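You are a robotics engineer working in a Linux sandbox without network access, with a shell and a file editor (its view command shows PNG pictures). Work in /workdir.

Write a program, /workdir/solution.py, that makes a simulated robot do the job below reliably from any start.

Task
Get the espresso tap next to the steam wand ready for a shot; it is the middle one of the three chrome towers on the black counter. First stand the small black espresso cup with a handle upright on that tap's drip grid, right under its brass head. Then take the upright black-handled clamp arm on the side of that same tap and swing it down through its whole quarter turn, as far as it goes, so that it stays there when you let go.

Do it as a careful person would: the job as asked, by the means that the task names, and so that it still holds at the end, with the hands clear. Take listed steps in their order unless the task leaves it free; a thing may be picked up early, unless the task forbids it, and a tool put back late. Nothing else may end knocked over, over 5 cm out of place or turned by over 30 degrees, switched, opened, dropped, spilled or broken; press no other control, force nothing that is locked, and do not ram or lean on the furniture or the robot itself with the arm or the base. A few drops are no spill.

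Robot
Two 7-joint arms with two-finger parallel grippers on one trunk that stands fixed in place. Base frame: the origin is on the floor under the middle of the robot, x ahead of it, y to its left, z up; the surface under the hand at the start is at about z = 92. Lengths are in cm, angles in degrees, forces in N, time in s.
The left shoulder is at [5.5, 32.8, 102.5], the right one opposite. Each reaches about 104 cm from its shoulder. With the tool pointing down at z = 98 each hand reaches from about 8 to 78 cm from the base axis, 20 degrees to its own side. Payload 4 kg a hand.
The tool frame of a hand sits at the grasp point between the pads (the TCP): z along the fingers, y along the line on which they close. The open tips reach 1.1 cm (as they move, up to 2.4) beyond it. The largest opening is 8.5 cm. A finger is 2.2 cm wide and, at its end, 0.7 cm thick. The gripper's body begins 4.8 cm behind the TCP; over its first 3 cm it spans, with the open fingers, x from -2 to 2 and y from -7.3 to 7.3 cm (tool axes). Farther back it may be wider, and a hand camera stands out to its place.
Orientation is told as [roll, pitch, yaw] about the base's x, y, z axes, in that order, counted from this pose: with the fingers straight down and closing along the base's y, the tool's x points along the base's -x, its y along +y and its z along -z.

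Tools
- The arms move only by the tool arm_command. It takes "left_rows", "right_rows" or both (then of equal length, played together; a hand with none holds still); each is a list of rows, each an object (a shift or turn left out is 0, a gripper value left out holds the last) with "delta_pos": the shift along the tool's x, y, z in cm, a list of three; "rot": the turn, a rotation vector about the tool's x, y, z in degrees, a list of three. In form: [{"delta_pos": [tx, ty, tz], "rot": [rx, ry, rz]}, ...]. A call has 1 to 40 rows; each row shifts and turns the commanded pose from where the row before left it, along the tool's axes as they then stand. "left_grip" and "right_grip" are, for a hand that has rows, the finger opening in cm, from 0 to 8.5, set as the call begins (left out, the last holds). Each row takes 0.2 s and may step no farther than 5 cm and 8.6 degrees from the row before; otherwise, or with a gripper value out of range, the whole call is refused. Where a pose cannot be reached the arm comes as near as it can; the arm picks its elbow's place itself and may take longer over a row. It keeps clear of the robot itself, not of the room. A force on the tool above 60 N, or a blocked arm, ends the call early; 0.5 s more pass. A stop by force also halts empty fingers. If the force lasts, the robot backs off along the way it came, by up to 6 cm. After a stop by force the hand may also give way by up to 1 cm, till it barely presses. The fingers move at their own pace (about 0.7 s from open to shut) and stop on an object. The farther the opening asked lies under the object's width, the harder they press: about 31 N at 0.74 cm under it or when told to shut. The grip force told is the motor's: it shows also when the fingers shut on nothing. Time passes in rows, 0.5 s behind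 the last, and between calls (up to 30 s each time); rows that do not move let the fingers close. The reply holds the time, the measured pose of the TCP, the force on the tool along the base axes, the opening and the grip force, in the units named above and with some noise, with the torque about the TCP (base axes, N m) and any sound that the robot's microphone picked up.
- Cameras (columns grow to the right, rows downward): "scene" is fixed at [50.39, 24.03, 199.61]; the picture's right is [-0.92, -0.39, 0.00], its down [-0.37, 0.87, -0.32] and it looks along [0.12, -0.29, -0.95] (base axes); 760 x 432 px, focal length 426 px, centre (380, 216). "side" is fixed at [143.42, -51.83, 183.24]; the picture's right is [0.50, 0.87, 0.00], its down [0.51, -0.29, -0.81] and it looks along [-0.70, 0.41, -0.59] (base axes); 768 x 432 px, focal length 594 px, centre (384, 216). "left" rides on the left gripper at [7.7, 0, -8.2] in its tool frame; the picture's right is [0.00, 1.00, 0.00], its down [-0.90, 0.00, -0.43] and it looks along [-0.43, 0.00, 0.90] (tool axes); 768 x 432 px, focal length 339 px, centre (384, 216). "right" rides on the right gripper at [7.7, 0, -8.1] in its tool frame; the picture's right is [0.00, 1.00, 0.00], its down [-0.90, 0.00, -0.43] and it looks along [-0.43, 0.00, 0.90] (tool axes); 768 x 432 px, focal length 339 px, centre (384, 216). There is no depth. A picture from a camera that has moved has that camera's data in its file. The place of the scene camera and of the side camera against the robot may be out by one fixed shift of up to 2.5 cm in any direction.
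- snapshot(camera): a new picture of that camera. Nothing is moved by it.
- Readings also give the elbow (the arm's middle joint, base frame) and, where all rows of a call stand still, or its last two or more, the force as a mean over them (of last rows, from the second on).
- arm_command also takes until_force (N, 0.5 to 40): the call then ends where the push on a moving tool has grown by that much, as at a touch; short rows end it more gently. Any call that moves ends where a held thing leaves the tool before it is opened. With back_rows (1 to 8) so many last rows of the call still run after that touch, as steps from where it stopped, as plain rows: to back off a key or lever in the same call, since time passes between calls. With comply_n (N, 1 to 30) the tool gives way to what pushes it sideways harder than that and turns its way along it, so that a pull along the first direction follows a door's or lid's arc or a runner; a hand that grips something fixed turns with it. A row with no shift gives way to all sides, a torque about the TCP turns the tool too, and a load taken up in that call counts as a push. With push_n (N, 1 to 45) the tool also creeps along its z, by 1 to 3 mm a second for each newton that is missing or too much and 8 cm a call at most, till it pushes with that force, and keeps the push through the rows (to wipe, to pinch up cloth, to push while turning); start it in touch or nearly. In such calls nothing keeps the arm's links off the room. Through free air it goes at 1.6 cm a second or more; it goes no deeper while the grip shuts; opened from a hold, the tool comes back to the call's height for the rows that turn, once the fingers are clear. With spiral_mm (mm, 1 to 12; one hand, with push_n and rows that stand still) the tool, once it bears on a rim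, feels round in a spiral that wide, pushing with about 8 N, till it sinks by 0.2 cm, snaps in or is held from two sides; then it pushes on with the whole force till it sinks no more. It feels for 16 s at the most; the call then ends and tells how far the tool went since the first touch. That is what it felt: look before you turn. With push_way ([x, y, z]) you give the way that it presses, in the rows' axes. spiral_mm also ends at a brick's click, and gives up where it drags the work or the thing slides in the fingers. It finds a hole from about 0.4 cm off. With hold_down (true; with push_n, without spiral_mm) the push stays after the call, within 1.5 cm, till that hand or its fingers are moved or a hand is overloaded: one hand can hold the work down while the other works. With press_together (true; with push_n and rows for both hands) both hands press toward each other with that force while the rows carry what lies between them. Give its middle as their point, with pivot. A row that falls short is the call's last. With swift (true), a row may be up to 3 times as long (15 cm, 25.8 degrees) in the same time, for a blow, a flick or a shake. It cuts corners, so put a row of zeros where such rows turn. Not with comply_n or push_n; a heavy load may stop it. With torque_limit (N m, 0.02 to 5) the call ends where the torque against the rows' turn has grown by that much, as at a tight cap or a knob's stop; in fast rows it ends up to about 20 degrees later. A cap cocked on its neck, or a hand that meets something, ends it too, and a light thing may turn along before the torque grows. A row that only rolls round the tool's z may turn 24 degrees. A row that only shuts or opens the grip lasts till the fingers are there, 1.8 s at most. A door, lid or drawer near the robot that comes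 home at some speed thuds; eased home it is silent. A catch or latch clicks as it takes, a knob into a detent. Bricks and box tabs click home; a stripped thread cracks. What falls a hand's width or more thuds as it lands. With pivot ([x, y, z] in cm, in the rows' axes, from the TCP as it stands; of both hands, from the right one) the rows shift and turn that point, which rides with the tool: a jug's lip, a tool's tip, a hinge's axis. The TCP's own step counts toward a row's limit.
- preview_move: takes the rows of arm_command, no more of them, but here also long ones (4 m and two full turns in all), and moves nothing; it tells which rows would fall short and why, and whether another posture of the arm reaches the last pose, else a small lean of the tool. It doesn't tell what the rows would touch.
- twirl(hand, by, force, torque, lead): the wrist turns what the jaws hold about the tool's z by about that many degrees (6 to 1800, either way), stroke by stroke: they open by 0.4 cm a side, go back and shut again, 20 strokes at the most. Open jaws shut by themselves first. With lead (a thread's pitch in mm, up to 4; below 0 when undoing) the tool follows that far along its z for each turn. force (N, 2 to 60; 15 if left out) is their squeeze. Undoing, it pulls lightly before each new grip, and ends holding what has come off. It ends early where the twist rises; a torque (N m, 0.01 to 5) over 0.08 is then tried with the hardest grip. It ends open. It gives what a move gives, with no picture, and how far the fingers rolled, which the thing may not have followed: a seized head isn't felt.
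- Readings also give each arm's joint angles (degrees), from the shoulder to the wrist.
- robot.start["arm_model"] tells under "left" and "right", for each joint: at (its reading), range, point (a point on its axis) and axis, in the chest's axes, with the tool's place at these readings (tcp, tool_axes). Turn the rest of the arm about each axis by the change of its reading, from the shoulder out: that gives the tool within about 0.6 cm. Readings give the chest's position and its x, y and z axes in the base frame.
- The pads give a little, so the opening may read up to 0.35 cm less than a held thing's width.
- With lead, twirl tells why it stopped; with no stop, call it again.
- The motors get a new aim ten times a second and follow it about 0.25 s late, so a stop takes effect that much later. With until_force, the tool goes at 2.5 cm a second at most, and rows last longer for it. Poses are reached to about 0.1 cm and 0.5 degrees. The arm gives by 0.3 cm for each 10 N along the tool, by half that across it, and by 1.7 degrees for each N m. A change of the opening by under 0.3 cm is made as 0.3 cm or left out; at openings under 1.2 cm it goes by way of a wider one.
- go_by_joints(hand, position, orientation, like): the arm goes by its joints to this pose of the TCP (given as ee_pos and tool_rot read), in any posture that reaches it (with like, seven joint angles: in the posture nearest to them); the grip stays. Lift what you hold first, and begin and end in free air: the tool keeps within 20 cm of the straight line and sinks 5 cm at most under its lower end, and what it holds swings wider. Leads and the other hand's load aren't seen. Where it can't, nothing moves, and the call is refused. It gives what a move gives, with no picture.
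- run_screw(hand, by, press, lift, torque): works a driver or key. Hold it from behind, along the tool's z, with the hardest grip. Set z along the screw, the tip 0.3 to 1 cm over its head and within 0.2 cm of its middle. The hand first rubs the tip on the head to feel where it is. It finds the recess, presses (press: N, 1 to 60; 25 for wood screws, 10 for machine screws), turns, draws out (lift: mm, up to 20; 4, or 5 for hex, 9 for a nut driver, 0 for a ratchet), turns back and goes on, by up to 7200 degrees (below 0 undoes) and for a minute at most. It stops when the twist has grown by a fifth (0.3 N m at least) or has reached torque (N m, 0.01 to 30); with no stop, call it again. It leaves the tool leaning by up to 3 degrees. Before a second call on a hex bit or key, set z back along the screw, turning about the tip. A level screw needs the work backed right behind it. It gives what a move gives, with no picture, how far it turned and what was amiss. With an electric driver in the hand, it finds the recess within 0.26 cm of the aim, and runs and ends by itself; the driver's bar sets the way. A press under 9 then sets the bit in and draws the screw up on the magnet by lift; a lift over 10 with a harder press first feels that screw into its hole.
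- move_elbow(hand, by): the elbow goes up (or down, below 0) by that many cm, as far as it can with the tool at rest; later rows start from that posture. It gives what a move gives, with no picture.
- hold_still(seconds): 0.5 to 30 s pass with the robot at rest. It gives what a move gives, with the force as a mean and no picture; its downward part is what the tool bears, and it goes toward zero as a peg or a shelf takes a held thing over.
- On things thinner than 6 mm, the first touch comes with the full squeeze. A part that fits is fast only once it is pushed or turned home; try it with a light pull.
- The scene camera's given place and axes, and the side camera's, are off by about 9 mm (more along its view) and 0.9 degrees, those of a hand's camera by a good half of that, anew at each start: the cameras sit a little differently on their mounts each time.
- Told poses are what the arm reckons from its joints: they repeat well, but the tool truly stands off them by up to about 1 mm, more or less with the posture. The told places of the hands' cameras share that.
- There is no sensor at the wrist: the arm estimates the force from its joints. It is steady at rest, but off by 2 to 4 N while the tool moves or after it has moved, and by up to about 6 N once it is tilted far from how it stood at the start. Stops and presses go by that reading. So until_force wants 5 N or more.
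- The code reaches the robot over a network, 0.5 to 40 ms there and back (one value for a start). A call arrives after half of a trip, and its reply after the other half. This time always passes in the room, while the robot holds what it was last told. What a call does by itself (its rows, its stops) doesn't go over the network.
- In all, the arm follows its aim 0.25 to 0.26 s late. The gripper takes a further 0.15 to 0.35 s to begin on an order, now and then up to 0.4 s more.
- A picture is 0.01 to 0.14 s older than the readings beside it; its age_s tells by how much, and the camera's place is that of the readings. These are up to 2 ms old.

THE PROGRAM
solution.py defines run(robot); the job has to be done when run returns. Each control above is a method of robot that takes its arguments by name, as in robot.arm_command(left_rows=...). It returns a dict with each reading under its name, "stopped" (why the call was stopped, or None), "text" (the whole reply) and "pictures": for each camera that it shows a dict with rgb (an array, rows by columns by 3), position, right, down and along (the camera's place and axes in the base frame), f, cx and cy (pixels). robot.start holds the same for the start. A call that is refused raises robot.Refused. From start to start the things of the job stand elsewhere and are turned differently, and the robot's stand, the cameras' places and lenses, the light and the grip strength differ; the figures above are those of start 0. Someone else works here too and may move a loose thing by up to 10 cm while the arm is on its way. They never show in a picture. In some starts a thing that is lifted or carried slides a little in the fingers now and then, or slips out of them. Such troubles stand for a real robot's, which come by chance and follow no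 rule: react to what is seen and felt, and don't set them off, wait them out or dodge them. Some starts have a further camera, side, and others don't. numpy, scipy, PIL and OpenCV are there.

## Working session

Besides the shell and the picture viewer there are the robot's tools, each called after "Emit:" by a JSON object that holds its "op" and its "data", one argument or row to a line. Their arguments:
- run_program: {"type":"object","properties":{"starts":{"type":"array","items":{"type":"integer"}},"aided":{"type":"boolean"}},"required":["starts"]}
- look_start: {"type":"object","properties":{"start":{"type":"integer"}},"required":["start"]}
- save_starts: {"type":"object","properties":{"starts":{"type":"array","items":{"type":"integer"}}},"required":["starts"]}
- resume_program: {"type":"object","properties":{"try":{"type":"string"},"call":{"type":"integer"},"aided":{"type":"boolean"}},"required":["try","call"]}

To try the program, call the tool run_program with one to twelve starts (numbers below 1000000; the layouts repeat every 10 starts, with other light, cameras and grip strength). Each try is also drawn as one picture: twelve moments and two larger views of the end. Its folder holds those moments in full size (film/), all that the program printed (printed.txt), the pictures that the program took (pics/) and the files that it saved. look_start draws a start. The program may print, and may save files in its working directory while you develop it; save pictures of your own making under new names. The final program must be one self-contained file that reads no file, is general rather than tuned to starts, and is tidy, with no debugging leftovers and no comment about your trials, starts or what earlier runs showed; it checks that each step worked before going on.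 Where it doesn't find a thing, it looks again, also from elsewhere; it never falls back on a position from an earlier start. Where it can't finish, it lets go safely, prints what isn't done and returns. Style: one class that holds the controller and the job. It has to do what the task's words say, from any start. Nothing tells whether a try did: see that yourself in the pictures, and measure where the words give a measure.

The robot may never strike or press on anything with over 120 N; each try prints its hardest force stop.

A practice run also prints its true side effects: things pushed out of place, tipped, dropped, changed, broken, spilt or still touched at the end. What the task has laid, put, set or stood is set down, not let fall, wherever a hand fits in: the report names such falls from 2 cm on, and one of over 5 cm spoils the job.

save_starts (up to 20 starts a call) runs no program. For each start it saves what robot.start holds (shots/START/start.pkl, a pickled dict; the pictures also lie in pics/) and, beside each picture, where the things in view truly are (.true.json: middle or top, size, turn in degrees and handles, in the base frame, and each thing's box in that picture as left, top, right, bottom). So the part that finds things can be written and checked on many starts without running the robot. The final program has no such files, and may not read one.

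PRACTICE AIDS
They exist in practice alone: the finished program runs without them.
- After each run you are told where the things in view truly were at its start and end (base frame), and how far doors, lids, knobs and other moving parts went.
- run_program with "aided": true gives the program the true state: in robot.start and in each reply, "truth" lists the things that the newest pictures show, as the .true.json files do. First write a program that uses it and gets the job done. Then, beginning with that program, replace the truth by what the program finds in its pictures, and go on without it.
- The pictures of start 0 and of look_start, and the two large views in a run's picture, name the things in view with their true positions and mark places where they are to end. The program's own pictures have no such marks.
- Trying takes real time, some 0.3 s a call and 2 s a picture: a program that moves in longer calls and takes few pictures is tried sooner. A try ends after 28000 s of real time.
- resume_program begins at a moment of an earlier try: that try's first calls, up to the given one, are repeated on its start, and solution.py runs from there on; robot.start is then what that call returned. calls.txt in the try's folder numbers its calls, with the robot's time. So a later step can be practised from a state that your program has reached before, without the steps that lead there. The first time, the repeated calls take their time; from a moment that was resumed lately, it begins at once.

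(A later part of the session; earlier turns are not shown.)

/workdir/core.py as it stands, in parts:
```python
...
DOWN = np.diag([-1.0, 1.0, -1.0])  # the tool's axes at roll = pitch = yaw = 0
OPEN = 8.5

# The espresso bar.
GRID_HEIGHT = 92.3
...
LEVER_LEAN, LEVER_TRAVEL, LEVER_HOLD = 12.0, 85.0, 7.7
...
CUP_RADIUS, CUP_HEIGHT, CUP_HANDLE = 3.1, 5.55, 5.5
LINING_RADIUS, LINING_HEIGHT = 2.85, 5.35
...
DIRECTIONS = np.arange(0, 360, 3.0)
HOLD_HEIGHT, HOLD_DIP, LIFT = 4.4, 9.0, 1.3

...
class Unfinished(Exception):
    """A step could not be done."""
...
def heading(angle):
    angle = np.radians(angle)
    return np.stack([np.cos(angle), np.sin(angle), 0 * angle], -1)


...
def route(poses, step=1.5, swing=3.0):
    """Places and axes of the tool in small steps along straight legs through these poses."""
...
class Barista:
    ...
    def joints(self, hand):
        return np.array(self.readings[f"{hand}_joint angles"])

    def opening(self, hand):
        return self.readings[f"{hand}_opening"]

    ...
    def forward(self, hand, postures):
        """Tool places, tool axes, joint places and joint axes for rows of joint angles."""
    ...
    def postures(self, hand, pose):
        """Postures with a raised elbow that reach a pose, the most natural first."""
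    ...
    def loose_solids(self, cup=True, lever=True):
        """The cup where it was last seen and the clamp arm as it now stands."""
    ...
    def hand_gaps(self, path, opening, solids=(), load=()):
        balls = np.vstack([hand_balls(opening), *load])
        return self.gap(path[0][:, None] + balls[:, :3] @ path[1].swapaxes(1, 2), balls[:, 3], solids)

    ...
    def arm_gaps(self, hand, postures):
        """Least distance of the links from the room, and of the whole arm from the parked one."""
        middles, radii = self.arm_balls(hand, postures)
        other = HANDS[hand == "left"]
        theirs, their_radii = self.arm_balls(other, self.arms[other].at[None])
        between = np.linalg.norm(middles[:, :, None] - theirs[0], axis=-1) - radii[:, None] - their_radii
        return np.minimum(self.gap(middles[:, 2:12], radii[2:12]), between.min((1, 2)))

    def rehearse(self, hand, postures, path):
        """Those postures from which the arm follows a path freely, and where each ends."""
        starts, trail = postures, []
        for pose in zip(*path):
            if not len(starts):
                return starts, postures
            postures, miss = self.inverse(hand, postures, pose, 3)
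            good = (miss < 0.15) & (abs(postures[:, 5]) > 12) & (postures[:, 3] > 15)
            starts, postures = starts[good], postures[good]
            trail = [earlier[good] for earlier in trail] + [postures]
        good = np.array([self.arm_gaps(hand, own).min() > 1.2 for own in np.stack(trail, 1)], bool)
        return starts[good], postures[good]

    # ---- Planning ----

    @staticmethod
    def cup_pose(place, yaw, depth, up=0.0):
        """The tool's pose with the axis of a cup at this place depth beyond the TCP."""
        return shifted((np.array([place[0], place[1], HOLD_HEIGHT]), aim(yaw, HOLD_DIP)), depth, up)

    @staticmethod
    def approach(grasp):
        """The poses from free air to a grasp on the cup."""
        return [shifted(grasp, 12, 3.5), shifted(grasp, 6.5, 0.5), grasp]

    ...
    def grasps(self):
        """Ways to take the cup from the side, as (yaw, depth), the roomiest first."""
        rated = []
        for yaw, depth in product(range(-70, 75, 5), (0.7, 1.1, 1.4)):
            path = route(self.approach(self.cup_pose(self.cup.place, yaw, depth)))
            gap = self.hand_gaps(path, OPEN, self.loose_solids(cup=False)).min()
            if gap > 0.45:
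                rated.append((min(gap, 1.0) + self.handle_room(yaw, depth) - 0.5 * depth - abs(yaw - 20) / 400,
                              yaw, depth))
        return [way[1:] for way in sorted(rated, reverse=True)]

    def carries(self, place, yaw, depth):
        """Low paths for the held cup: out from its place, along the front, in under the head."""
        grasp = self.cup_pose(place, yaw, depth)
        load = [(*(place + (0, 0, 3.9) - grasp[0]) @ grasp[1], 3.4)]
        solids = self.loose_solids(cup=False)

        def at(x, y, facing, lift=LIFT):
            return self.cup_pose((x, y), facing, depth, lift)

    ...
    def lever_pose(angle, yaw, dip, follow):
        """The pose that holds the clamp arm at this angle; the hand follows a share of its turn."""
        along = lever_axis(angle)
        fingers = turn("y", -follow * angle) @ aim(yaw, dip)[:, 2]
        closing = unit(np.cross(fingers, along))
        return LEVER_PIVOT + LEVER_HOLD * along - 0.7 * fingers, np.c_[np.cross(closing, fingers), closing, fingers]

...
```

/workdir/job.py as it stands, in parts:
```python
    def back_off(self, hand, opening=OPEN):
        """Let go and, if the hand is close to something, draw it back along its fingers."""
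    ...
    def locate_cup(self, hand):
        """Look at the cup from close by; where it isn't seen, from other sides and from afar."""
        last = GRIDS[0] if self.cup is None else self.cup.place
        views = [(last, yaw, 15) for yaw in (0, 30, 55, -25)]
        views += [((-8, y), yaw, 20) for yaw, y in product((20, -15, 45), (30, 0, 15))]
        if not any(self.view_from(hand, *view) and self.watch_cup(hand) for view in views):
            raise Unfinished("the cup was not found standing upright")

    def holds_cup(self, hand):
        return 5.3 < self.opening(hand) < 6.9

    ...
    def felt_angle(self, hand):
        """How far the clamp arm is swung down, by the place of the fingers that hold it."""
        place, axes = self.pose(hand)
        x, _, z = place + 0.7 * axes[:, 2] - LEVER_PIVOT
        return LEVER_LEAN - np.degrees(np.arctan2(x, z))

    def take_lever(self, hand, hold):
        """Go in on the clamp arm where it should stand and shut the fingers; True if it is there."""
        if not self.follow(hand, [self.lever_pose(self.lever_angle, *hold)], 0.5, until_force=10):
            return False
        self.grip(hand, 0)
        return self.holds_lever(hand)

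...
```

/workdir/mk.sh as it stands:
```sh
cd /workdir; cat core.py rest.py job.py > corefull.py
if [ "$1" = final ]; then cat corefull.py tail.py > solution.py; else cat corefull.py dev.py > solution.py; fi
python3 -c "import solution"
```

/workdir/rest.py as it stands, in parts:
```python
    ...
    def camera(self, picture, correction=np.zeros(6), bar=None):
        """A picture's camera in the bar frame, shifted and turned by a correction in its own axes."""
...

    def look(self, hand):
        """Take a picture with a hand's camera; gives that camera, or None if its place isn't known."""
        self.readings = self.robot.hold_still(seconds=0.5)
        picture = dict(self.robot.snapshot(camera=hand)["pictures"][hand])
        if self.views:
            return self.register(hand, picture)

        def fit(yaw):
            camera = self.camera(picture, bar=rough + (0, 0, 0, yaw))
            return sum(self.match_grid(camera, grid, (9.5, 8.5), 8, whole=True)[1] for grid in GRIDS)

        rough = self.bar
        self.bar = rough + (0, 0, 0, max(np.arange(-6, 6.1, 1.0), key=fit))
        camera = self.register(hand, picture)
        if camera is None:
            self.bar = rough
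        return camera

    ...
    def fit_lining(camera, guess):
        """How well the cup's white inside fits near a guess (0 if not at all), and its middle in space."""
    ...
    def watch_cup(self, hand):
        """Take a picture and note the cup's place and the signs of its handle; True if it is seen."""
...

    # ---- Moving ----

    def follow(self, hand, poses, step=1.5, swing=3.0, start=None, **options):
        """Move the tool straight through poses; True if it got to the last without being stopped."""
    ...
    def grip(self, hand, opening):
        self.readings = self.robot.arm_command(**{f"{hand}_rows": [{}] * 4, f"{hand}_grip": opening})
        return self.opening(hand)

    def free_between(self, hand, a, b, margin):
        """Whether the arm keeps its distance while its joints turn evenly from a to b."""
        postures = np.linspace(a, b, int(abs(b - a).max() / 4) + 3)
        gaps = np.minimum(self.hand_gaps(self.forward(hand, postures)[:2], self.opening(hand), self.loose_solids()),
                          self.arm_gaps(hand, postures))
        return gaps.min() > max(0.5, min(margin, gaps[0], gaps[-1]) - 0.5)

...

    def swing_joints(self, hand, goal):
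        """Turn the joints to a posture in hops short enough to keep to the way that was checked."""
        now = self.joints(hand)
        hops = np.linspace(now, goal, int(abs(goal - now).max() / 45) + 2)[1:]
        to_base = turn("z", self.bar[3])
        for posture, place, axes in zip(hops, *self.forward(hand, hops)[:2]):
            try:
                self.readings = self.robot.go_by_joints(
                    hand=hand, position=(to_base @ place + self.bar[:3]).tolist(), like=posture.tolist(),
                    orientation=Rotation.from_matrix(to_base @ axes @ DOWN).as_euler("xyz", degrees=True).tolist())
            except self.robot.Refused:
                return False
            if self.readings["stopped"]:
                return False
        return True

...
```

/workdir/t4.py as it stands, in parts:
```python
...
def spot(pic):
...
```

```bash
cd /workdir; cat job.py tail.py dev.py t5.py
```

```text
    def back_off(self, hand, opening=OPEN):
        """Let go and, if the hand is close to something, draw it back along its fingers."""
        if abs(self.opening(hand) - opening) > 0.3:
            self.grip(hand, opening)
        self.holding = False
        pose = self.pose(hand)
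        if self.hand_gaps(route([pose]), opening, self.loose_solids())[0] < 2.5:
            self.follow(hand, self.approach(pose)[1::-1] if pose[0][2] < 12 else [shifted(pose, 9)], 1.0)

    # ---- The job ----

    def find_bar(self):
        """Find the bar roughly in a view from afar and choose the arm for it."""
        pictures = self.readings["pictures"]
        for attempt in range(4):
            score, bar = max((self.spot_bar(dict(picture)) for picture in pictures.values()), key=lambda spot: spot[0])
            if score > 0.45:
                self.bar = bar
                self.hand = HANDS[int(bar[1] < 14)]
                return
            for hand in HANDS if attempt < 2 else ():
                place, axes = self.pose(hand)
                self.follow(hand, [(place + (0, 0, 2), turn("y", -15) @ axes)], until_force=10)
            pictures = {name: self.robot.snapshot(camera=name)["pictures"][name] for name in pictures}
        raise Unfinished("the espresso bar was not found")

    def survey(self, hand):
        """Look at the drip grids from two sides, which tells where bar and camera really are."""
        for yaw in (15, -15, 45, 0, 30, -30, 60):
            if sum(view.hand == hand for view in self.views) > 1:
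                return
            if self.view_from(hand, (-2, 18), yaw, 26, margin=4 if self.views else 7):
                self.watch_cup(hand)
        if not any(view.hand == hand for view in self.views):
            raise Unfinished("the drip grids were not recognised")

    def locate_cup(self, hand):
        """Look at the cup from close by; where it isn't seen, from other sides and from afar."""
        last = GRIDS[0] if self.cup is None else self.cup.place
        views = [(last, yaw, 15) for yaw in (0, 30, 55, -25)]
        views += [((-8, y), yaw, 20) for yaw, y in product((20, -15, 45), (30, 0, 15))]
        if not any(self.view_from(hand, *view) and self.watch_cup(hand) for view in views):
            raise Unfinished("the cup was not found standing upright")

    def holds_cup(self, hand):
        return 5.3 < self.opening(hand) < 6.9

    def take_cup(self, hand, plan):
        """Close in on the cup with a look at each step; True if it is then held."""
        if not self.travel(hand, plan.postures):
            return False
        planned = self.cup.place
        for step in (1, 2, 2, 2, 2):
            if not self.watch_cup(hand) or np.linalg.norm(self.cup.place - planned) > 2:
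                return False
            pose, goal = self.pose(hand), self.approach(self.cup_pose(self.cup.place, plan.yaw, plan.depth))[step]
            if step == 2 and np.linalg.norm(goal[0] - pose[0]) < 0.35:
                self.grip(hand, 4.5)
                return self.holds_cup(hand)
            if self.hand_gaps(route([pose, goal]), OPEN).min() < 0.25:
                return False
            if not self.follow(hand, [goal], 0.5, until_force=10):
                return False
        return False

    def held_cup(self, hand, depth):
        """Where the foot of the held cup is seen to be; None if it isn't seen."""
        camera = self.look(hand)
        place, axes = self.pose(hand)
        fit, middle = self.fit_lining(camera, place + depth * axes[:, 2] + (0, 0, LINING_HEIGHT - HOLD_HEIGHT))
        return middle - (0, 0, LINING_HEIGHT) if fit else None

    def carry_cup(self, hand, plan):
        """Carry the held cup low over the counter and centre it under the head."""
        for poses in self.carries(self.cup.place, plan.yaw, plan.depth):
            if len(self.rehearse(hand, self.joints(hand)[None], route([self.pose(hand)] + poses))[0]):
                break
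        else:
            return
        legs = ((poses[:1], 0.4, {}), (poses[1:2], 0.5, {"until_force": 10}), (poses[2:4], 1.5, {}),
                (poses[4:5], 0.5, {"until_force": 10}))
        if not all(self.follow(hand, leg, step, **options) and self.holds_cup(hand) for leg, step, options in legs):
            return
        foot = self.held_cup(hand, plan.depth)
        if foot is not None and np.linalg.norm(foot[:2]) > 0.25:
            pose = self.pose(hand)
            centred = pose[0] - foot * (1, 1, 0), pose[1]
            if self.hand_gaps(route([pose, centred]), self.opening(hand)).min() > 0.3:
                self.follow(hand, [centred], 0.3, until_force=10)

    def set_down(self, hand):
        """Lower the held cup till it stands, let go and draw back."""
        if self.holding:
            place, axes = self.pose(hand)
            if self.holds_cup(hand):
                self.follow(hand, [(np.r_[place[:2], HOLD_HEIGHT - 0.6], axes)], 0.12, until_force=5)
            self.cup = SimpleNamespace(place=(place + axes[:, 2]) * (1, 1, 0), votes=0 * DIRECTIONS)
        self.back_off(hand)

    def cup_is_home(self):
        return np.linalg.norm(self.cup.place) < 0.8

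    def stand_cup(self):
        """Bring the cup under the head, trying anew whenever it has moved or slipped."""
        hand = self.hand
        self.locate_cup(hand)
        for _ in range(8):
            if self.cup_is_home():
                return
            plan = self.plan_cup(hand)
            if plan is None:
                raise Unfinished("the cup stands where the hand cannot take it")
            self.holding = self.take_cup(hand, plan)
            if self.holding:
                self.carry_cup(hand, plan)
            self.set_down(hand)
            if not self.watch_cup(hand):
                self.locate_cup(hand)
        if not self.cup_is_home():
            raise Unfinished("the cup could not be brought under the head")

    def holds_lever(self, hand):
        return 1.0 < self.opening(hand) < 2.4

    def felt_angle(self, hand):
        """How far the clamp arm is swung down, by the place of the fingers that hold it."""
        place, axes = self.pose(hand)
        x, _, z = place + 0.7 * axes[:, 2] - LEVER_PIVOT
        return LEVER_LEAN - np.degrees(np.arctan2(x, z))

    def take_lever(self, hand, hold):
        """Go in on the clamp arm where it should stand and shut the fingers; True if it is there."""
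        if not self.follow(hand, [self.lever_pose(self.lever_angle, *hold)], 0.5, until_force=10):
            return False
        self.grip(hand, 0)
        return self.holds_lever(hand)

    def pull_lever(self, hand, hold):
        """Swing the held clamp arm down till it follows no farther; True if that is at its stop."""
        asked, at_stop = self.lever_angle, False
        while asked < LEVER_TRAVEL + 25 and not at_stop:
            before = self.felt_angle(hand)
            step = max(4.0, min(20.0, LEVER_TRAVEL - 6 - before))
            arc = [self.lever_pose(angle, *hold) for angle in np.linspace(asked, asked + step, 4)]
            self.follow(hand, arc[1:], 0.4, start=arc[0])
            asked += step
            if self.readings["stopped"] or not self.holds_lever(hand):
                return False
            self.lever_angle = min(self.felt_angle(hand), LEVER_TRAVEL)
            at_stop = self.lever_angle > LEVER_TRAVEL - 4 and self.felt_angle(hand) - before < 0.35 * step
        eased = self.lever_pose(self.felt_angle(hand) + 1, *hold)
        self.follow(hand, [eased], 0.4, start=self.lever_pose(asked, *hold))
        return at_stop

    def swing_lever(self):
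        """Swing the clamp arm down to its stop, let go, and feel whether it has stayed there."""
        hand = self.hand
        for _ in range(4):
            plan = self.plan_lever(hand)
            if plan is None:
                raise Unfinished("the clamp arm is out of reach")
            self.grip(hand, 4.5)
            if self.travel(hand, plan.postures):
                self.look(hand)
                down = self.take_lever(hand, plan.hold) and self.pull_lever(hand, plan.hold)
                self.back_off(hand, 3.8)
                if down:
                    down = self.take_lever(hand, plan.hold)
                    self.back_off(hand, 3.8)
                if down:
                    return
        raise Unfinished("the clamp arm could not be swung down to its stop")

    def work(self):
        """Do the job; where it can't be finished, let go and tell what is left."""
        steps = {"the cup is not under the head": self.stand_cup, "the clamp arm is not down": self.swing_lever}
        try:
            self.find_bar()
            self.survey(self.hand)
            for left in list(steps):
                steps[left]()
                del steps[left]
            print("Done: the cup stands under the head and the clamp arm is down.")
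        except (Unfinished, self.robot.Refused) as trouble:
            if self.hand:
                self.set_down(self.hand)
            print(f"Not done: {' and '.join(steps)}, because {trouble}.")


def run(robot):
    Barista(robot).work()

import pickle, time as _t
np.set_printoptions(precision=2,suppress=True,linewidth=170)
_print=print
_log=[]
def log(*a):
    _log.append(' '.join(str(x) for x in a)); open('log.txt','a').write(_log[-1]+'\n')
class Logged:
    def __init__(s,r): s.r=r; s.start=r.start; s.Refused=r.Refused; s.truth=None
    def __getattr__(s,n):
        f=getattr(s.r,n)
        def g(**k):
            try: o=f(**k)
            except s.r.Refused as e:
                log('  REFUSED',n,e); _print('REFUSED',n); raise
            if 'truth' in o: s.truth=o['truth']
            h=k.get('hand') or ('left' if 'left_rows' in k else 'right' if 'right_rows' in k else None)
            if h and 'time' in o:
                log(f"  {o['time']:.1f} {n[:5]} {h[0]} {len(k.get(h+'_rows',[]))} {o[h+'_ee_pos']} F{o[h+'_wrist_force']} o{o[h+'_opening']} g{o[h+'_finger_force']} q{np.round(o[h+'_joint angles']).astype(int).tolist()}",
                      ('like err %.1f'%abs(np.array(k['like'])-o[h+'_joint angles']).max()) if 'like' in k else '',('STOP '+o['stopped'][:110]) if o['stopped'] else '',[l for l in o['text'].split('\n') if 'sound' in l or 'hear' in l or 'short' in l] or '')
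            return o
        return g
class Dev(Barista):
    def __init__(s,r):
        super().__init__(r); s.saved=[]
    def look(s,hand):
        n=len(s.views);c=super().look(hand)
        log('look',hand,'ok' if c else None,len(s.views[-1].points) if len(s.views)>n else 'NOMARKS','bar',s.bar,'mount',s.mounts[hand])
        if c:
            s.saved.append(dict(cam=SimpleNamespace(**{**vars(c),'grey':np.round(c.grey).astype(np.uint8)}),hand=hand,bar=s.bar.copy(),truth=s.robot.truth,holding=s.holding,pose=s.pose(hand),time=s.readings['time']))
            pickle.dump(s.saved,open('views.pkl','wb'))
        return c
    def watch_cup(s,hand):
        o=super().watch_cup(hand)
        t=[(t['centre'],t['yaw'],t['tilt']) for t in s.robot.truth or [] if t['name']=='espresso cup']
        log('CUP',o,s.cup and (s.cup.place[:2],float(wrap(DIRECTIONS[s.cup.votes.argmax()])),round(float(s.cup.votes.max()),1)),t)
        return o
def _trace(name):
    f=getattr(Barista,name)
    def g(s,*a,**k):
        t=_t.process_time();o=f(s,*a,**k)
        r=o if not isinstance(o,SimpleNamespace) else {k:v for k,v in vars(o).items() if k!='postures'}
        log('>>',name,r,'t=%.0f cpu=%.1f'%(s.readings['time'],_t.process_time()-t),'lever %.1f'%s.lever_angle if 'lever' in name else '')
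        return o
    setattr(Dev,name,g)
for _n in 'find_bar survey locate_cup view_from travel plan_cup take_cup held_cup carry_cup set_down stand_cup plan_lever take_lever pull_lever swing_lever'.split(): _trace(_n)
def run(robot):
    Dev(Logged(robot)).work()
from corefull import *
import pickle,time,sys
np.set_printoptions(precision=1,suppress=True,linewidth=150)
L=[(73,-8.5,73.1,28.4,-107),(73,21.5,72.9,58.7,-142),(78,-23.5,77.7,10.8,27),(78,6.5,74.2,43.8,74),(68,-23.5,63.9,11.8,173),(68,46.5,71.1,79.2,4),(73,31.5,67.9,60.4,115),(73,31.5,75.1,63.8,97),(78,26.5,73.5,59.5,-8),(73,-38.5,73,-3.6,48)]
def mk(s):
    b=Barista(SimpleNamespace(start=pickle.load(open(f'shots/{s}/start.pkl','rb'))))
    x,y,cx,cy,h=L[s%10];b.bar=np.array([x,y,92.3,0.])
    b.cup=SimpleNamespace(place=np.array([cx-x,cy-y,0])-1.3*heading(h),handle=h,votes=-abs(wrap(DIRECTIONS-h))/30)
    return b
if __name__=='__main__':
  for s in range(10):
    b=mk(s)
    t=time.time();g=b.grasps();print(s,b.bar[:2],b.cup.place[:2],b.cup.handle,g[:4],len(g),round(time.time()-t,1))
    for h in HANDS:
        t=time.time();p=b.plan_cup(h);t1=time.time();l=b.plan_lever(h)
        print('   ',h,p and (p.yaw,p.depth,len(p.postures),p.postures[0]),round(t1-t,1),'| lever',l and (l.hold,len(l.postures)),round(time.time()-t1,1))
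```

```bash
cd /workdir; ls runs | tail -8; ls runs/009_start10 runs/009_start10/pics | head -40; head -20 runs/009_start10/calls.txt | cut -c1-200; grep -E "held_cup|lever|CUP" runs/009_start1[067]/log.txt | cut -c1-200 | head -50
```

```text
007_start4
007_start5
008_start2
009_start10
009_start11
009_start16
009_start17
010_start11
runs/009_start10:
calls.txt
film
film.png
log.txt
pics
printed.txt
solution.py
views.pkl

runs/009_start10/pics:
000_left.json
000_left.png
000_right.json
000_right.png
000_scene.json
000_scene.png
000_side.json
000_side.png
008_right.json
008_right.png
012_right.json
012_right.png
017_right.json
017_right.png
020_right.json
020_right.png
024_right.json
024_right.png
028_right.json
028_right.png
038_right.json
038_right.png
044_right.json
044_right.png
055_right.json
055_right.png
1 3.2 s go_by_joints
2 6.0 s go_by_joints
3 8.8 s go_by_joints
4 11.6 s go_by_joints
5 12.6 s hold_still
6 12.6 s snapshot
7 15.9 s go_by_joints
8 17.0 s hold_still
9 17.0 s snapshot
10 19.6 s go_by_joints
11 21.9 s go_by_joints
12 22.9 s hold_still
13 22.9 s snapshot
14 25.5 s go_by_joints
15 26.5 s hold_still
16 26.5 s snapshot
17 30.1 s arm_command
18 31.1 s hold_still
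19 31.1 s snapshot
20 34.6 s arm_command
runs/009_start10/log.txt:CUP True (array([ 0.39, 37.97]), -105.0, 0.1) [([73.1, 28.4, 95.1], -107.0, 0)]
runs/009_start10/log.txt:CUP True (array([ 0.49, 38.01]), -105.0, 1.6) [([73.1, 28.4, 95.1], -107.0, 0)]
runs/009_start10/log.txt:CUP True (array([ 0.34, 37.93]), -108.0, 2.5) [([73.1, 28.4, 95.1], -107.0, 0)]
runs/009_start10/log.txt:CUP True (array([ 0.42, 37.97]), -108.0, 3.4) [([73.1, 28.4, 95.1], -107.0, 0)]
runs/009_start10/log.txt:CUP True (array([ 0.58, 38.04]), -108.0, 5.2) [([73.1, 28.4, 95.1], -107.0, 0)]
runs/009_start10/log.txt:CUP True (array([ 0.63, 37.98]), -108.0, 5.6) [([73.1, 28.4, 95.1], -107.0, 0)]
runs/009_start10/log.txt:>> held_cup None t=60 cpu=0.1 
runs/009_start10/log.txt:CUP True (array([0.17, 0.14]), -114.0, 0.7) [([72.7, -9.4, 95.1], -115.0, 0)]
runs/009_start10/log.txt:>> plan_lever {'hold': (35, 40, 0.7)} t=70 cpu=0.1 lever 0.0
runs/009_start10/log.txt:>> take_lever True t=92 cpu=0.0 lever 0.0
runs/009_start10/log.txt:>> pull_lever True t=105 cpu=0.0 lever 84.1
runs/009_start10/log.txt:>> take_lever True t=116 cpu=0.0 lever 84.1
runs/009_start10/log.txt:>> swing_lever None t=120 cpu=0.3 lever 84.1
runs/009_start16/log.txt:CUP True (array([-4.74, 27.87]), 117.0, 1.4) [([67.9, 60.4, 95.1], 115.0, 0)]
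runs/009_start16/log.txt:CUP True (array([-4.62, 27.76]), 117.0, 2.5) [([67.9, 60.4, 95.1], 115.0, 0)]
runs/009_start16/log.txt:CUP True (array([-4.73, 27.87]), 117.0, 3.7) [([67.9, 60.4, 95.1], 115.0, 0)]
runs/009_start16/log.txt:CUP True (array([-4.77, 27.96]), 114.0, 4.6) [([67.9, 60.4, 95.1], 115.0, 0)]
runs/009_start16/log.txt:CUP True (array([-4.76, 27.97]), 114.0, 6.3) [([67.9, 60.4, 95.1], 115.0, 0)]
runs/009_start16/log.txt:CUP True (array([-4.65, 27.89]), 114.0, 7.1) [([67.9, 60.4, 95.1], 115.0, 0)]
runs/009_start16/log.txt:>> held_cup None t=91 cpu=0.1 
runs/009_start16/log.txt:CUP True (array([ 0.29, -0.19]), 111.0, 0.7) [([72.9, 32.4, 95.1], 111.0, 0)]
runs/009_start16/log.txt:>> plan_lever {'hold': (35, 40, 0.7)} t=101 cpu=0.1 lever 0.0
runs/009_start16/log.txt:>> take_lever True t=130 cpu=0.0 lever 0.0
runs/009_start16/log.txt:>> pull_lever True t=143 cpu=0.0 lever 84.6
runs/009_start16/log.txt:>> take_lever True t=154 cpu=0.0 lever 84.6
runs/009_start16/log.txt:>> swing_lever None t=158 cpu=0.6 lever 84.6
runs/009_start17/log.txt:CUP False None [([75.1, 63.8, 95.1], 97.0, 0)]
runs/009_start17/log.txt:CUP True (array([ 2.35, 31.31]), 102.0, 0.3) [([75.1, 63.8, 95.1], 97.0, 0)]
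runs/009_start17/log.txt:CUP True (array([ 2.3 , 31.24]), 102.0, 2.1) [([75.1, 63.8, 95.1], 97.0, 0)]
runs/009_start17/log.txt:CUP True (array([ 2.22, 31.18]), 99.0, 3.9) [([75.1, 63.8, 95.1], 97.0, 0)]
runs/009_start17/log.txt:CUP True (array([ 2.2, 31.2]), 99.0, 4.1) [([75.1, 63.8, 95.1], 97.0, 0)]
runs/009_start17/log.txt:CUP True (array([ 2.17, 31.2 ]), 99.0, 4.4) [([75.1, 63.8, 95.1], 97.0, 0)]
runs/009_start17/log.txt:CUP True (array([ 2.24, 31.26]), 99.0, 4.3) [([75.1, 63.8, 95.1], 97.0, 0)]
runs/009_start17/log.txt:>> held_cup None t=105 cpu=0.1 
runs/009_start17/log.txt:CUP True (array([0.17, 0.01]), 96.0, 0.3) [([73.0, 32.6, 95.1], 97.0, 0)]
runs/009_start17/log.txt:>> plan_lever {'hold': (35, 40, 0.7)} t=115 cpu=0.1 lever 0.0
runs/009_start17/log.txt:>> take_lever True t=132 cpu=0.0 lever 0.0
runs/009_start17/log.txt:>> pull_lever True t=145 cpu=0.0 lever 84.2
runs/009_start17/log.txt:>> take_lever True t=156 cpu=0.0 lever 84.2
runs/009_start17/log.txt:>> swing_lever None t=160 cpu=0.3 lever 84.2
```

```bash
cd /workdir; mkdir -p bak; cp core.py rest.py job.py dev.py bak/
python3 - <<'EOF'
import re
def sub(f, old, new):
    s=open(f).read(); assert s.count(old)==1,(f,old[:60],s.count(old)); open(f,'w').write(s.replace(old,new))
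def cut(f, a, b, new):
    s=open(f).read(); i=s.index(a); j=s.index(b,i) if b else len(s); open(f,'w').write(s[:i]+new+s[j:])

sub('core.py',"HOLD_HEIGHT, HOLD_DIP, LIFT = 4.4, 9.0, 1.3","HOLD_HEIGHT, HOLD_DIP, LIFT = 4.4, 9.0, 1.1")
sub('core.py',"(0.7, 1.1, 1.4)","(0.2, 0.6, 1.0, 1.4)")
sub('core.py','''    def rehearse(self''','''    def hidden(self, hand, place):
        """Whether part of the bar stands between a hand's camera and the rim of a cup at this place."""
        tcp, axes = self.pose(hand)
        rim = place + (0, 0, LINING_HEIGHT) + LINING_RADIUS * heading(np.arange(0, 360, 30.0))
        return self.gap(np.linspace(tcp + axes @ LENS, rim, 40).reshape(1, -1, 3), 0.1)[0] < 0

    def rehearse(self''')
sub('core.py',"OPEN = 8.5\n","OPEN = 8.5\nLENS = (7.7, 0.0, -8.2)  # the hand camera's place in the tool frame\n")
cut('core.py','    def carries(self','    @staticmethod\n    def lever_pose','''    def carries(self, yaw, depth):
        """Low paths for the held cup: out from its place, along the front and in under the head."""
        place = self.cup.place
        tcp, axes = self.cup_pose(place, yaw, depth)
        handle = 3.9 * heading(DIRECTIONS[self.cup.votes.argmax()])
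        load = [(*(place + part + (0, 0, 3.3) - tcp) @ axes, radius) for part, radius in ((0, 3.3), (handle, 1.6))]
        solids = self.loose_solids(cup=False)

        def at(spot, facing, lift=LIFT):
            return self.cup_pose(spot, facing, depth, lift)

        def gap(poses, opening=2 * CUP_RADIUS, held=load):
            return min(1.0, self.hand_gaps(route(poses), opening, solids, held).min())

        def ways_out(spot, facing, lane):
            back = max(0, spot[0] - lane)
            return [[at(spot, facing, lift), at((spot[0] - back, spot[1] - back * np.tan(slant)), facing)]
                    for lift, slant in product((LIFT, 0.6 * LIFT), np.radians(facing) * np.array([0.7, 0.35, 1, 0]))]

        home = (0, 0)
        finals = {facing: gap(self.approach(at(home, facing, 0)), OPEN, ()) for facing in (-35, 35, 45, 55)}
        rated = []
        for facing, free in finals.items() if np.linalg.norm(place) < 20 else ():
            poses = [at(place, yaw), at(home, facing)]
            rated.append((min(free, gap(poses)), abs(facing - yaw) / 400, poses))
        for lane in (-15.0, -18.0):
            leave = max(ways_out(place, yaw, lane), key=gap)
            for facing, free in finals.items():
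                enter = max(ways_out(home, facing, lane), key=gap)[::-1]
                least = min(free, gap(leave), gap(enter))
                x, y, _ = (leave[1][0] + enter[0][0]) / 2
                for bend in (0, 25, -25):
                    poses = leave + [at((min(x, lane), y), (yaw + facing) / 2 + bend)] + enter
                    rated.append((least, abs(facing - yaw) / 400 + (abs(bend) - lane) / 100, poses))
        for least, _, poses in sorted(rated, key=lambda way: way[1] - way[0]):
            if least > 0.4 and (len(poses) == 2 or gap(poses[1:4]) > 0.7):
                yield poses

    def with_retreat(self, poses):
        """A path of the held cup, with the poses that set it down and draw the hand back."""
        place, axes = poses[-1]
        return poses + self.approach((np.r_[place[:2], HOLD_HEIGHT + 0.1], axes))[::-1]

    def plan_cup(self, hand):
        """A grasp from which this arm can also carry the cup home, with the postures to begin in."""
        out_of_reach = set()
        for yaw, depth in self.grasps():
            if yaw in out_of_reach:
                continue
            approach = self.approach(self.cup_pose(self.cup.place, yaw, depth))
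            starts, _ = self.rehearse(hand, self.postures(hand, approach[0]), route(approach))
            if not len(starts):
                out_of_reach.add(yaw)
                continue
            for poses in self.carries(yaw, depth):
                able, _ = self.rehearse(hand, starts, route(approach + self.with_retreat(poses), 2.5, 5))
                if len(able):
                    return SimpleNamespace(yaw=yaw, depth=depth, postures=able)
                out_of_reach.add(yaw)
        return None

''')

sub('rest.py','''        self.readings = self.robot.hold_still(seconds=0.5)
        picture = dict(self.robot.snapshot(camera=hand)["pictures"][hand])
''','''        picture = self.picture(hand)
''')
sub('rest.py','''    def look(self, hand):''','''    def picture(self, camera):
        return dict(self.robot.snapshot(camera=camera)["pictures"][camera])

    def look(self, hand):''')
sub('rest.py','''    # ---- Moving ----
''','''    def cup_slide(self, hand, depth):
        """How far the held cup is seen off its place in the fingers; None if it isn't seen there."""
        place, axes = self.pose(hand)
        due = place + depth * axes[:, 2] + (0, 0, LINING_HEIGHT - HOLD_HEIGHT)
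        fit, middle = self.fit_lining(self.camera(self.picture(hand), self.mounts[hand]), due)
        return middle - due if fit else None

    # ---- Moving ----
''')
cut('rest.py','    def free_between(self','    def swing_joints','''    def posture_gaps(self, hand, postures):
        """For each posture, the least distance of hand and arm from everything else."""
        tool = self.forward(hand, postures)[:2]
        return np.minimum(self.hand_gaps(tool, self.opening(hand), self.loose_solids()), self.arm_gaps(hand, postures))

    def free_between(self, hand, a, b, margin):
        """Whether the arm keeps its distance, or gains it, while its joints turn evenly from a to b."""
        turned = np.linspace(0, abs(b - a).max(), int(abs(b - a).max() / 4) + 3)
        gaps = self.posture_gaps(hand, np.linspace(a, b, len(turned)))
        wanted = np.minimum(gaps[0] + turned / 25, gaps[-1] + turned[::-1] / 25)
        return (gaps > wanted.clip(1.0, margin) - 0.6).all()

    def stops_between(self, hand, start, goal, margin):
        """The postures through which the joints can turn freely from start to goal, or None."""
        if self.free_between(hand, start, goal, margin):
            return [goal]
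        raised = [(start + goal) / 2 + (0, -lean, 0, fold, 0, 0, 0) for lean, fold in product((10, 20, 35), (0, 12))]
        drawn_in = [(base, lean, 0, elbow, 0, wrist, 0) for base, lean, elbow, wrist in product(
            (goal[0], goal[0] / 2, 0), (15, -10), (100, 125), (-30, 25, 65))]
        nearby = [end + np.random.default_rng(0).normal(0, spread, (40, 7))
                  for end, spread in product((start, goal), (10, 25))]
        low, high = self.arms[hand].limits
        vias = np.vstack([raised, drawn_in, *nearby]).clip(low + 5, high - 5)
        vias = vias[self.posture_gaps(hand, vias) > margin]
        trees = [[start]], [[goal]]
        for via in sorted(vias, key=lambda via: np.linalg.norm(via - start) + np.linalg.norm(via - goal)):
            paths = []
            for tree in trees:
                nearest = min(tree, key=lambda path: np.linalg.norm(path[-1] - via))
                path = next((path + [via] for path in (tree[0], nearest)
                             if self.free_between(hand, path[-1], via, margin)), None)
                if path:
                    tree.append(path)
                    paths.append(path)
            if len(paths) == 2:
                return paths[0][1:] + paths[1][-2::-1]
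        return None

    def travel(self, hand, goals, margin=4.0):
        """Go by the joints to the first of these postures that has a free way; True if there."""
        for goal in goals:
            stops = self.stops_between(hand, self.joints(hand), goal, margin)
            if stops and all(self.swing_joints(hand, stop) for stop in stops):
                self.readings = self.robot.hold_still(seconds=0.5)
                return True
        return False

''')

sub('job.py','''pictures = {name: self.robot.snapshot(camera=name)["pictures"][name] for name in pictures}''','''pictures = {name: self.picture(name) for name in pictures}''')
cut('job.py','    def holds_cup(self','    def holds_lever','''    def holds_cup(self, hand):
        return 5.7 < self.opening(hand) < 6.8

    def take_cup(self, hand, plan):
        """Close in on the cup with a look at each step; True if it is then held."""
        planned = self.cup.place
        for step in range(5):
            seen = self.watch_cup(hand)
            pose, approach = self.pose(hand), self.approach(self.cup_pose(self.cup.place, plan.yaw, plan.depth))
            left = np.linalg.norm(approach[2][0] - pose[0])
            if left < 0.35 and (seen or step and self.hidden(hand, self.cup.place)):
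                self.grip(hand, 4.5)
                self.holding = self.holds_cup(hand)
                return self.holding
            goal = approach[1 if left > 9 else 2]
            if not seen or np.linalg.norm(self.cup.place - planned) > 2.5:
                return False
            if self.hand_gaps(route([pose, goal]), OPEN).min() < 0.25:
                return False
            if not self.follow(hand, [goal], 0.5, until_force=10):
                return False
        return False

    def carry_cup(self, hand, plan):
        """Carry the cup under the head in short legs, with a look after each; False if it slides."""
        poses = next((poses for poses in self.carries(plan.yaw, plan.depth) if len(self.rehearse(
            hand, self.joints(hand)[None], route([self.pose(hand)] + self.with_retreat(poses)))[0])), None)
        if poses is None:
            return False
        offset, gripped = np.zeros(3), self.opening(hand)
        for place, axes in zip(*route(poses, 2.8, 12)):
            if not self.follow(hand, [(place, axes)], 0.5, until_force=10) or self.opening(hand) < gripped - 0.3:
                return False
            slide = self.cup_slide(hand, plan.depth)
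            if slide is not None and np.linalg.norm(slide) < 0.7:
                offset = slide * (1, 1, 0)
            elif slide is not None or not self.hidden(hand, place * (1, 1, 0) + plan.depth * axes[:, 2] + (0, 0, LIFT)):
                return False
        centred = place - offset, axes
        if self.hand_gaps(route([(place, axes), centred]), gripped).min() > 0.4:
            self.follow(hand, [centred], 0.3, until_force=10)
        return True

    def set_down(self, hand):
        """Lower the held cup till it stands, and let go."""
        place, axes = self.pose(hand)
        if self.opening(hand) > 4.8:
            self.follow(hand, [(np.r_[place[:2], HOLD_HEIGHT - 0.6], axes)], 0.12, until_force=5)
        self.grip(hand, OPEN)
        self.holding = False
        self.cup = SimpleNamespace(place=(place + 0.6 * axes[:, 2]) * (1, 1, 0), votes=0 * DIRECTIONS)

    def cup_is_home(self):
        return np.linalg.norm(self.cup.place) < 0.8

    def move_cup(self, hand, plan):
        """Take the cup and stand it under the head; where it slides, set it down and take it anew."""
        for _ in range(5):
            if not self.take_cup(hand, plan):
                break
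            arrived = self.carry_cup(hand, plan)
            self.set_down(hand)
            if arrived:
                break
            fingers = self.pose(hand)[1][:, 2]
            plan.yaw = np.degrees(np.arctan2(fingers[1], fingers[0]))
        self.back_off(hand)

    def stand_cup(self):
        """Bring the cup under the head, planning anew whenever it is not where it should be."""
        hand = self.hand
        self.locate_cup(hand)
        for _ in range(8):
            if self.cup_is_home():
                return
            plan = self.plan_cup(hand)
            if plan is None:
                raise Unfinished("the cup stands where the hand cannot take it")
            if self.travel(hand, plan.postures):
                self.move_cup(hand, plan)
            if not self.watch_cup(hand):
                self.locate_cup(hand)
        if not self.cup_is_home():
            raise Unfinished("the cup could not be brought under the head")

''')
sub('job.py','''        """Let go and, if the hand is close to something, draw it back along its fingers."""
        if abs(self.opening(hand) - opening) > 0.3:
            self.grip(hand, opening)
        self.holding = False
''','''        """Let go and, if the hand is close to something, draw it back along its fingers."""
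        if self.holding:
            self.set_down(hand)
        if abs(self.opening(hand) - opening) > 0.3:
            self.grip(hand, opening)
''')
sub('job.py','''                self.set_down(self.hand)
''','''                self.back_off(self.hand)
''')
sub('job.py','''            self.lever_angle = min(self.felt_angle(hand), LEVER_TRAVEL)
''','''            self.lever_angle = self.felt_angle(hand)
''')
sub('job.py','''    def take_lever(self, hand, hold):
        """Go in on the clamp arm where it should stand and shut the fingers; True if it is there."""
        if not self.follow(hand, [self.lever_pose(self.lever_angle, *hold)], 0.5, until_force=10):''','''    def take_lever(self, hand, hold):
        """Go in on the clamp arm, a little below where it should stand, and shut; True if it is there."""
        if not self.follow(hand, [self.lever_pose(self.lever_angle + 2, *hold)], 0.5, until_force=10):''')
sub('dev.py',"take_cup held_cup carry_cup","take_cup cup_slide carry_cup")
EOF
sh mk.sh; time python3 t5.py
```

```text
0 [73.  -8.5] [ 0.5 38.1] -107 [(40, 0.2), (40, 0.6), (45, 0.6), (35, 0.2)] 49 0.2
    left (40, 0.2, 4, array([ 41.3,  43.4,   0. , 102.8, -87.9, -77.7,  34.3])) 0.7 | lever None 0.4
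    right (40, 0.2, 5, array([ 45.2,  45.9,   0. ,  96.2,  -7.5, -43.3,   4.6])) 0.4 | lever ((35, 40, 0.55), 2) 0.2
1 [73.  21.5] [ 0.9 38. ] -142 [(20, 1.0), (25, 1.0), (30, 1.0), (20, 0.6)] 46 0.2
    left (20, 1.0, 1, array([-55.6,  42.9, -45. , 133.7,  -5.1, -69.5,  30.2])) 0.7 | lever ((35, 30, 0.55), 4) 0.1
    right None 0.2 | lever ((25, 30, 0.2), 2) 0.3
2 [ 78.  -23.5] [-1.5 33.7] 27 [(20, 0.2), (25, 0.2), (15, 0.2), (30, 0.2)] 68 0.2
    left (20, 0.2, 5, array([ 50.6,  44.9,   0. ,  99. , -79.5, -71.4,  35.9])) 0.5 | lever None 0.3
    right (20, 0.2, 5, array([ 43. ,  40. ,   0. , 112. , -27.9, -55.6,  12.9])) 0.4 | lever ((35, 40, 0.7), 3) 0.1
3 [78.   6.5] [-4.2 36.1] 74 [(50, 0.2), (55, 0.2), (45, 0.2), (60, 0.2)] 67 0.2
    left (50, 0.2, 5, array([ 29.6,  43.5,   0. , 102.5, -86.4, -76.7,  34.4])) 0.5 | lever None 0.3
    right (50, 0.2, 1, array([ 68.3,  61.3,  45. ,  74.9,  19.4, -36.2, -53.4])) 0.4 | lever ((35, 30, 0.55), 1) 0.2
4 [ 68.  -23.5] [-2.8 35.1] 173 [(20, 0.6), (15, 0.6), (10, 1.0), (15, 1.0)] 72 0.2
    left (20, 0.6, 5, array([ 62.4,  39.2,   0. , 114.2, -87.2, -78.5,  26.9])) 0.5 | lever None 0.4
    right (20, 0.6, 4, array([ 57.7,  35.9,   0. , 124.3, -41.5, -65.7,  13.2])) 0.5 | lever ((35, 40, 0.7), 2) 0.1
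5 [68.  46.5] [ 1.8 32.6] 4 [(15, 0.2), (10, 0.2), (5, 0.2), (0, 0.2)] 52 0.2
    left (15, 0.2, 4, array([-57.3,  40. ,   0. , 112. ,  49.3, -61.3, -21.1])) 0.5 | lever ((35, 40, 0.55), 2) 0.2
    right None 0.2 | lever None 0.4
6 [73.  31.5] [-4.6 27.7] 115 [(-35, 0.6), (-35, 0.2), (-30, 0.2), (-30, 0.6)] 78 0.2
    left (-35, 0.6, 3, array([-62. ,  53.5,   0. ,  77. , 101.3, -89.4, -49. ])) 0.4 | lever ((35, 40, 0.7), 3) 0.1
    right None 0.2 | lever None 0.4
7 [73.  31.5] [ 2.3 31. ] 97 [(50, 0.6), (50, 0.2), (50, 1.0), (45, 1.0)] 56 0.2
    left (45, 1.0, 4, array([  1.6,  37.7,   0. , 118.2, -52.2, -65.2,  19. ])) 0.5 | lever ((35, 40, 0.7), 3) 0.1
    right None 0.2 | lever None 0.4
8 [78.  26.5] [-5.8 33.2] -8 [(15, 0.2), (20, 0.2), (10, 0.2), (5, 0.2)] 76 0.2
    left (15, 0.2, 4, array([-32.2,  33.2,   0. , 134.9,  18.2, -69.6,  -3.8])) 0.4 | lever ((35, 30, 0.55), 4) 0.1
    right None 0.2 | lever None 0.4
9 [ 73.  -38.5] [-0.9 33.9] 48 [(25, 0.2), (20, 0.2), (30, 0.2), (35, 0.2)] 67 0.2
    left (20, 0.2, 1, array([  73.7,   55.2,   20. ,   76.1, -105. ,  -67.9,   52.8])) 0.5 | lever None 0.4
    right (25, 0.2, 1, array([-11.6,  43.1, -45. , 134. ,  -4.1, -69.4,  30.1])) 0.5 | lever ((35, 40, 0.7), 3) 0.1
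real	0m15.792s
user	0m15.709s
sys	0m0.256s
```

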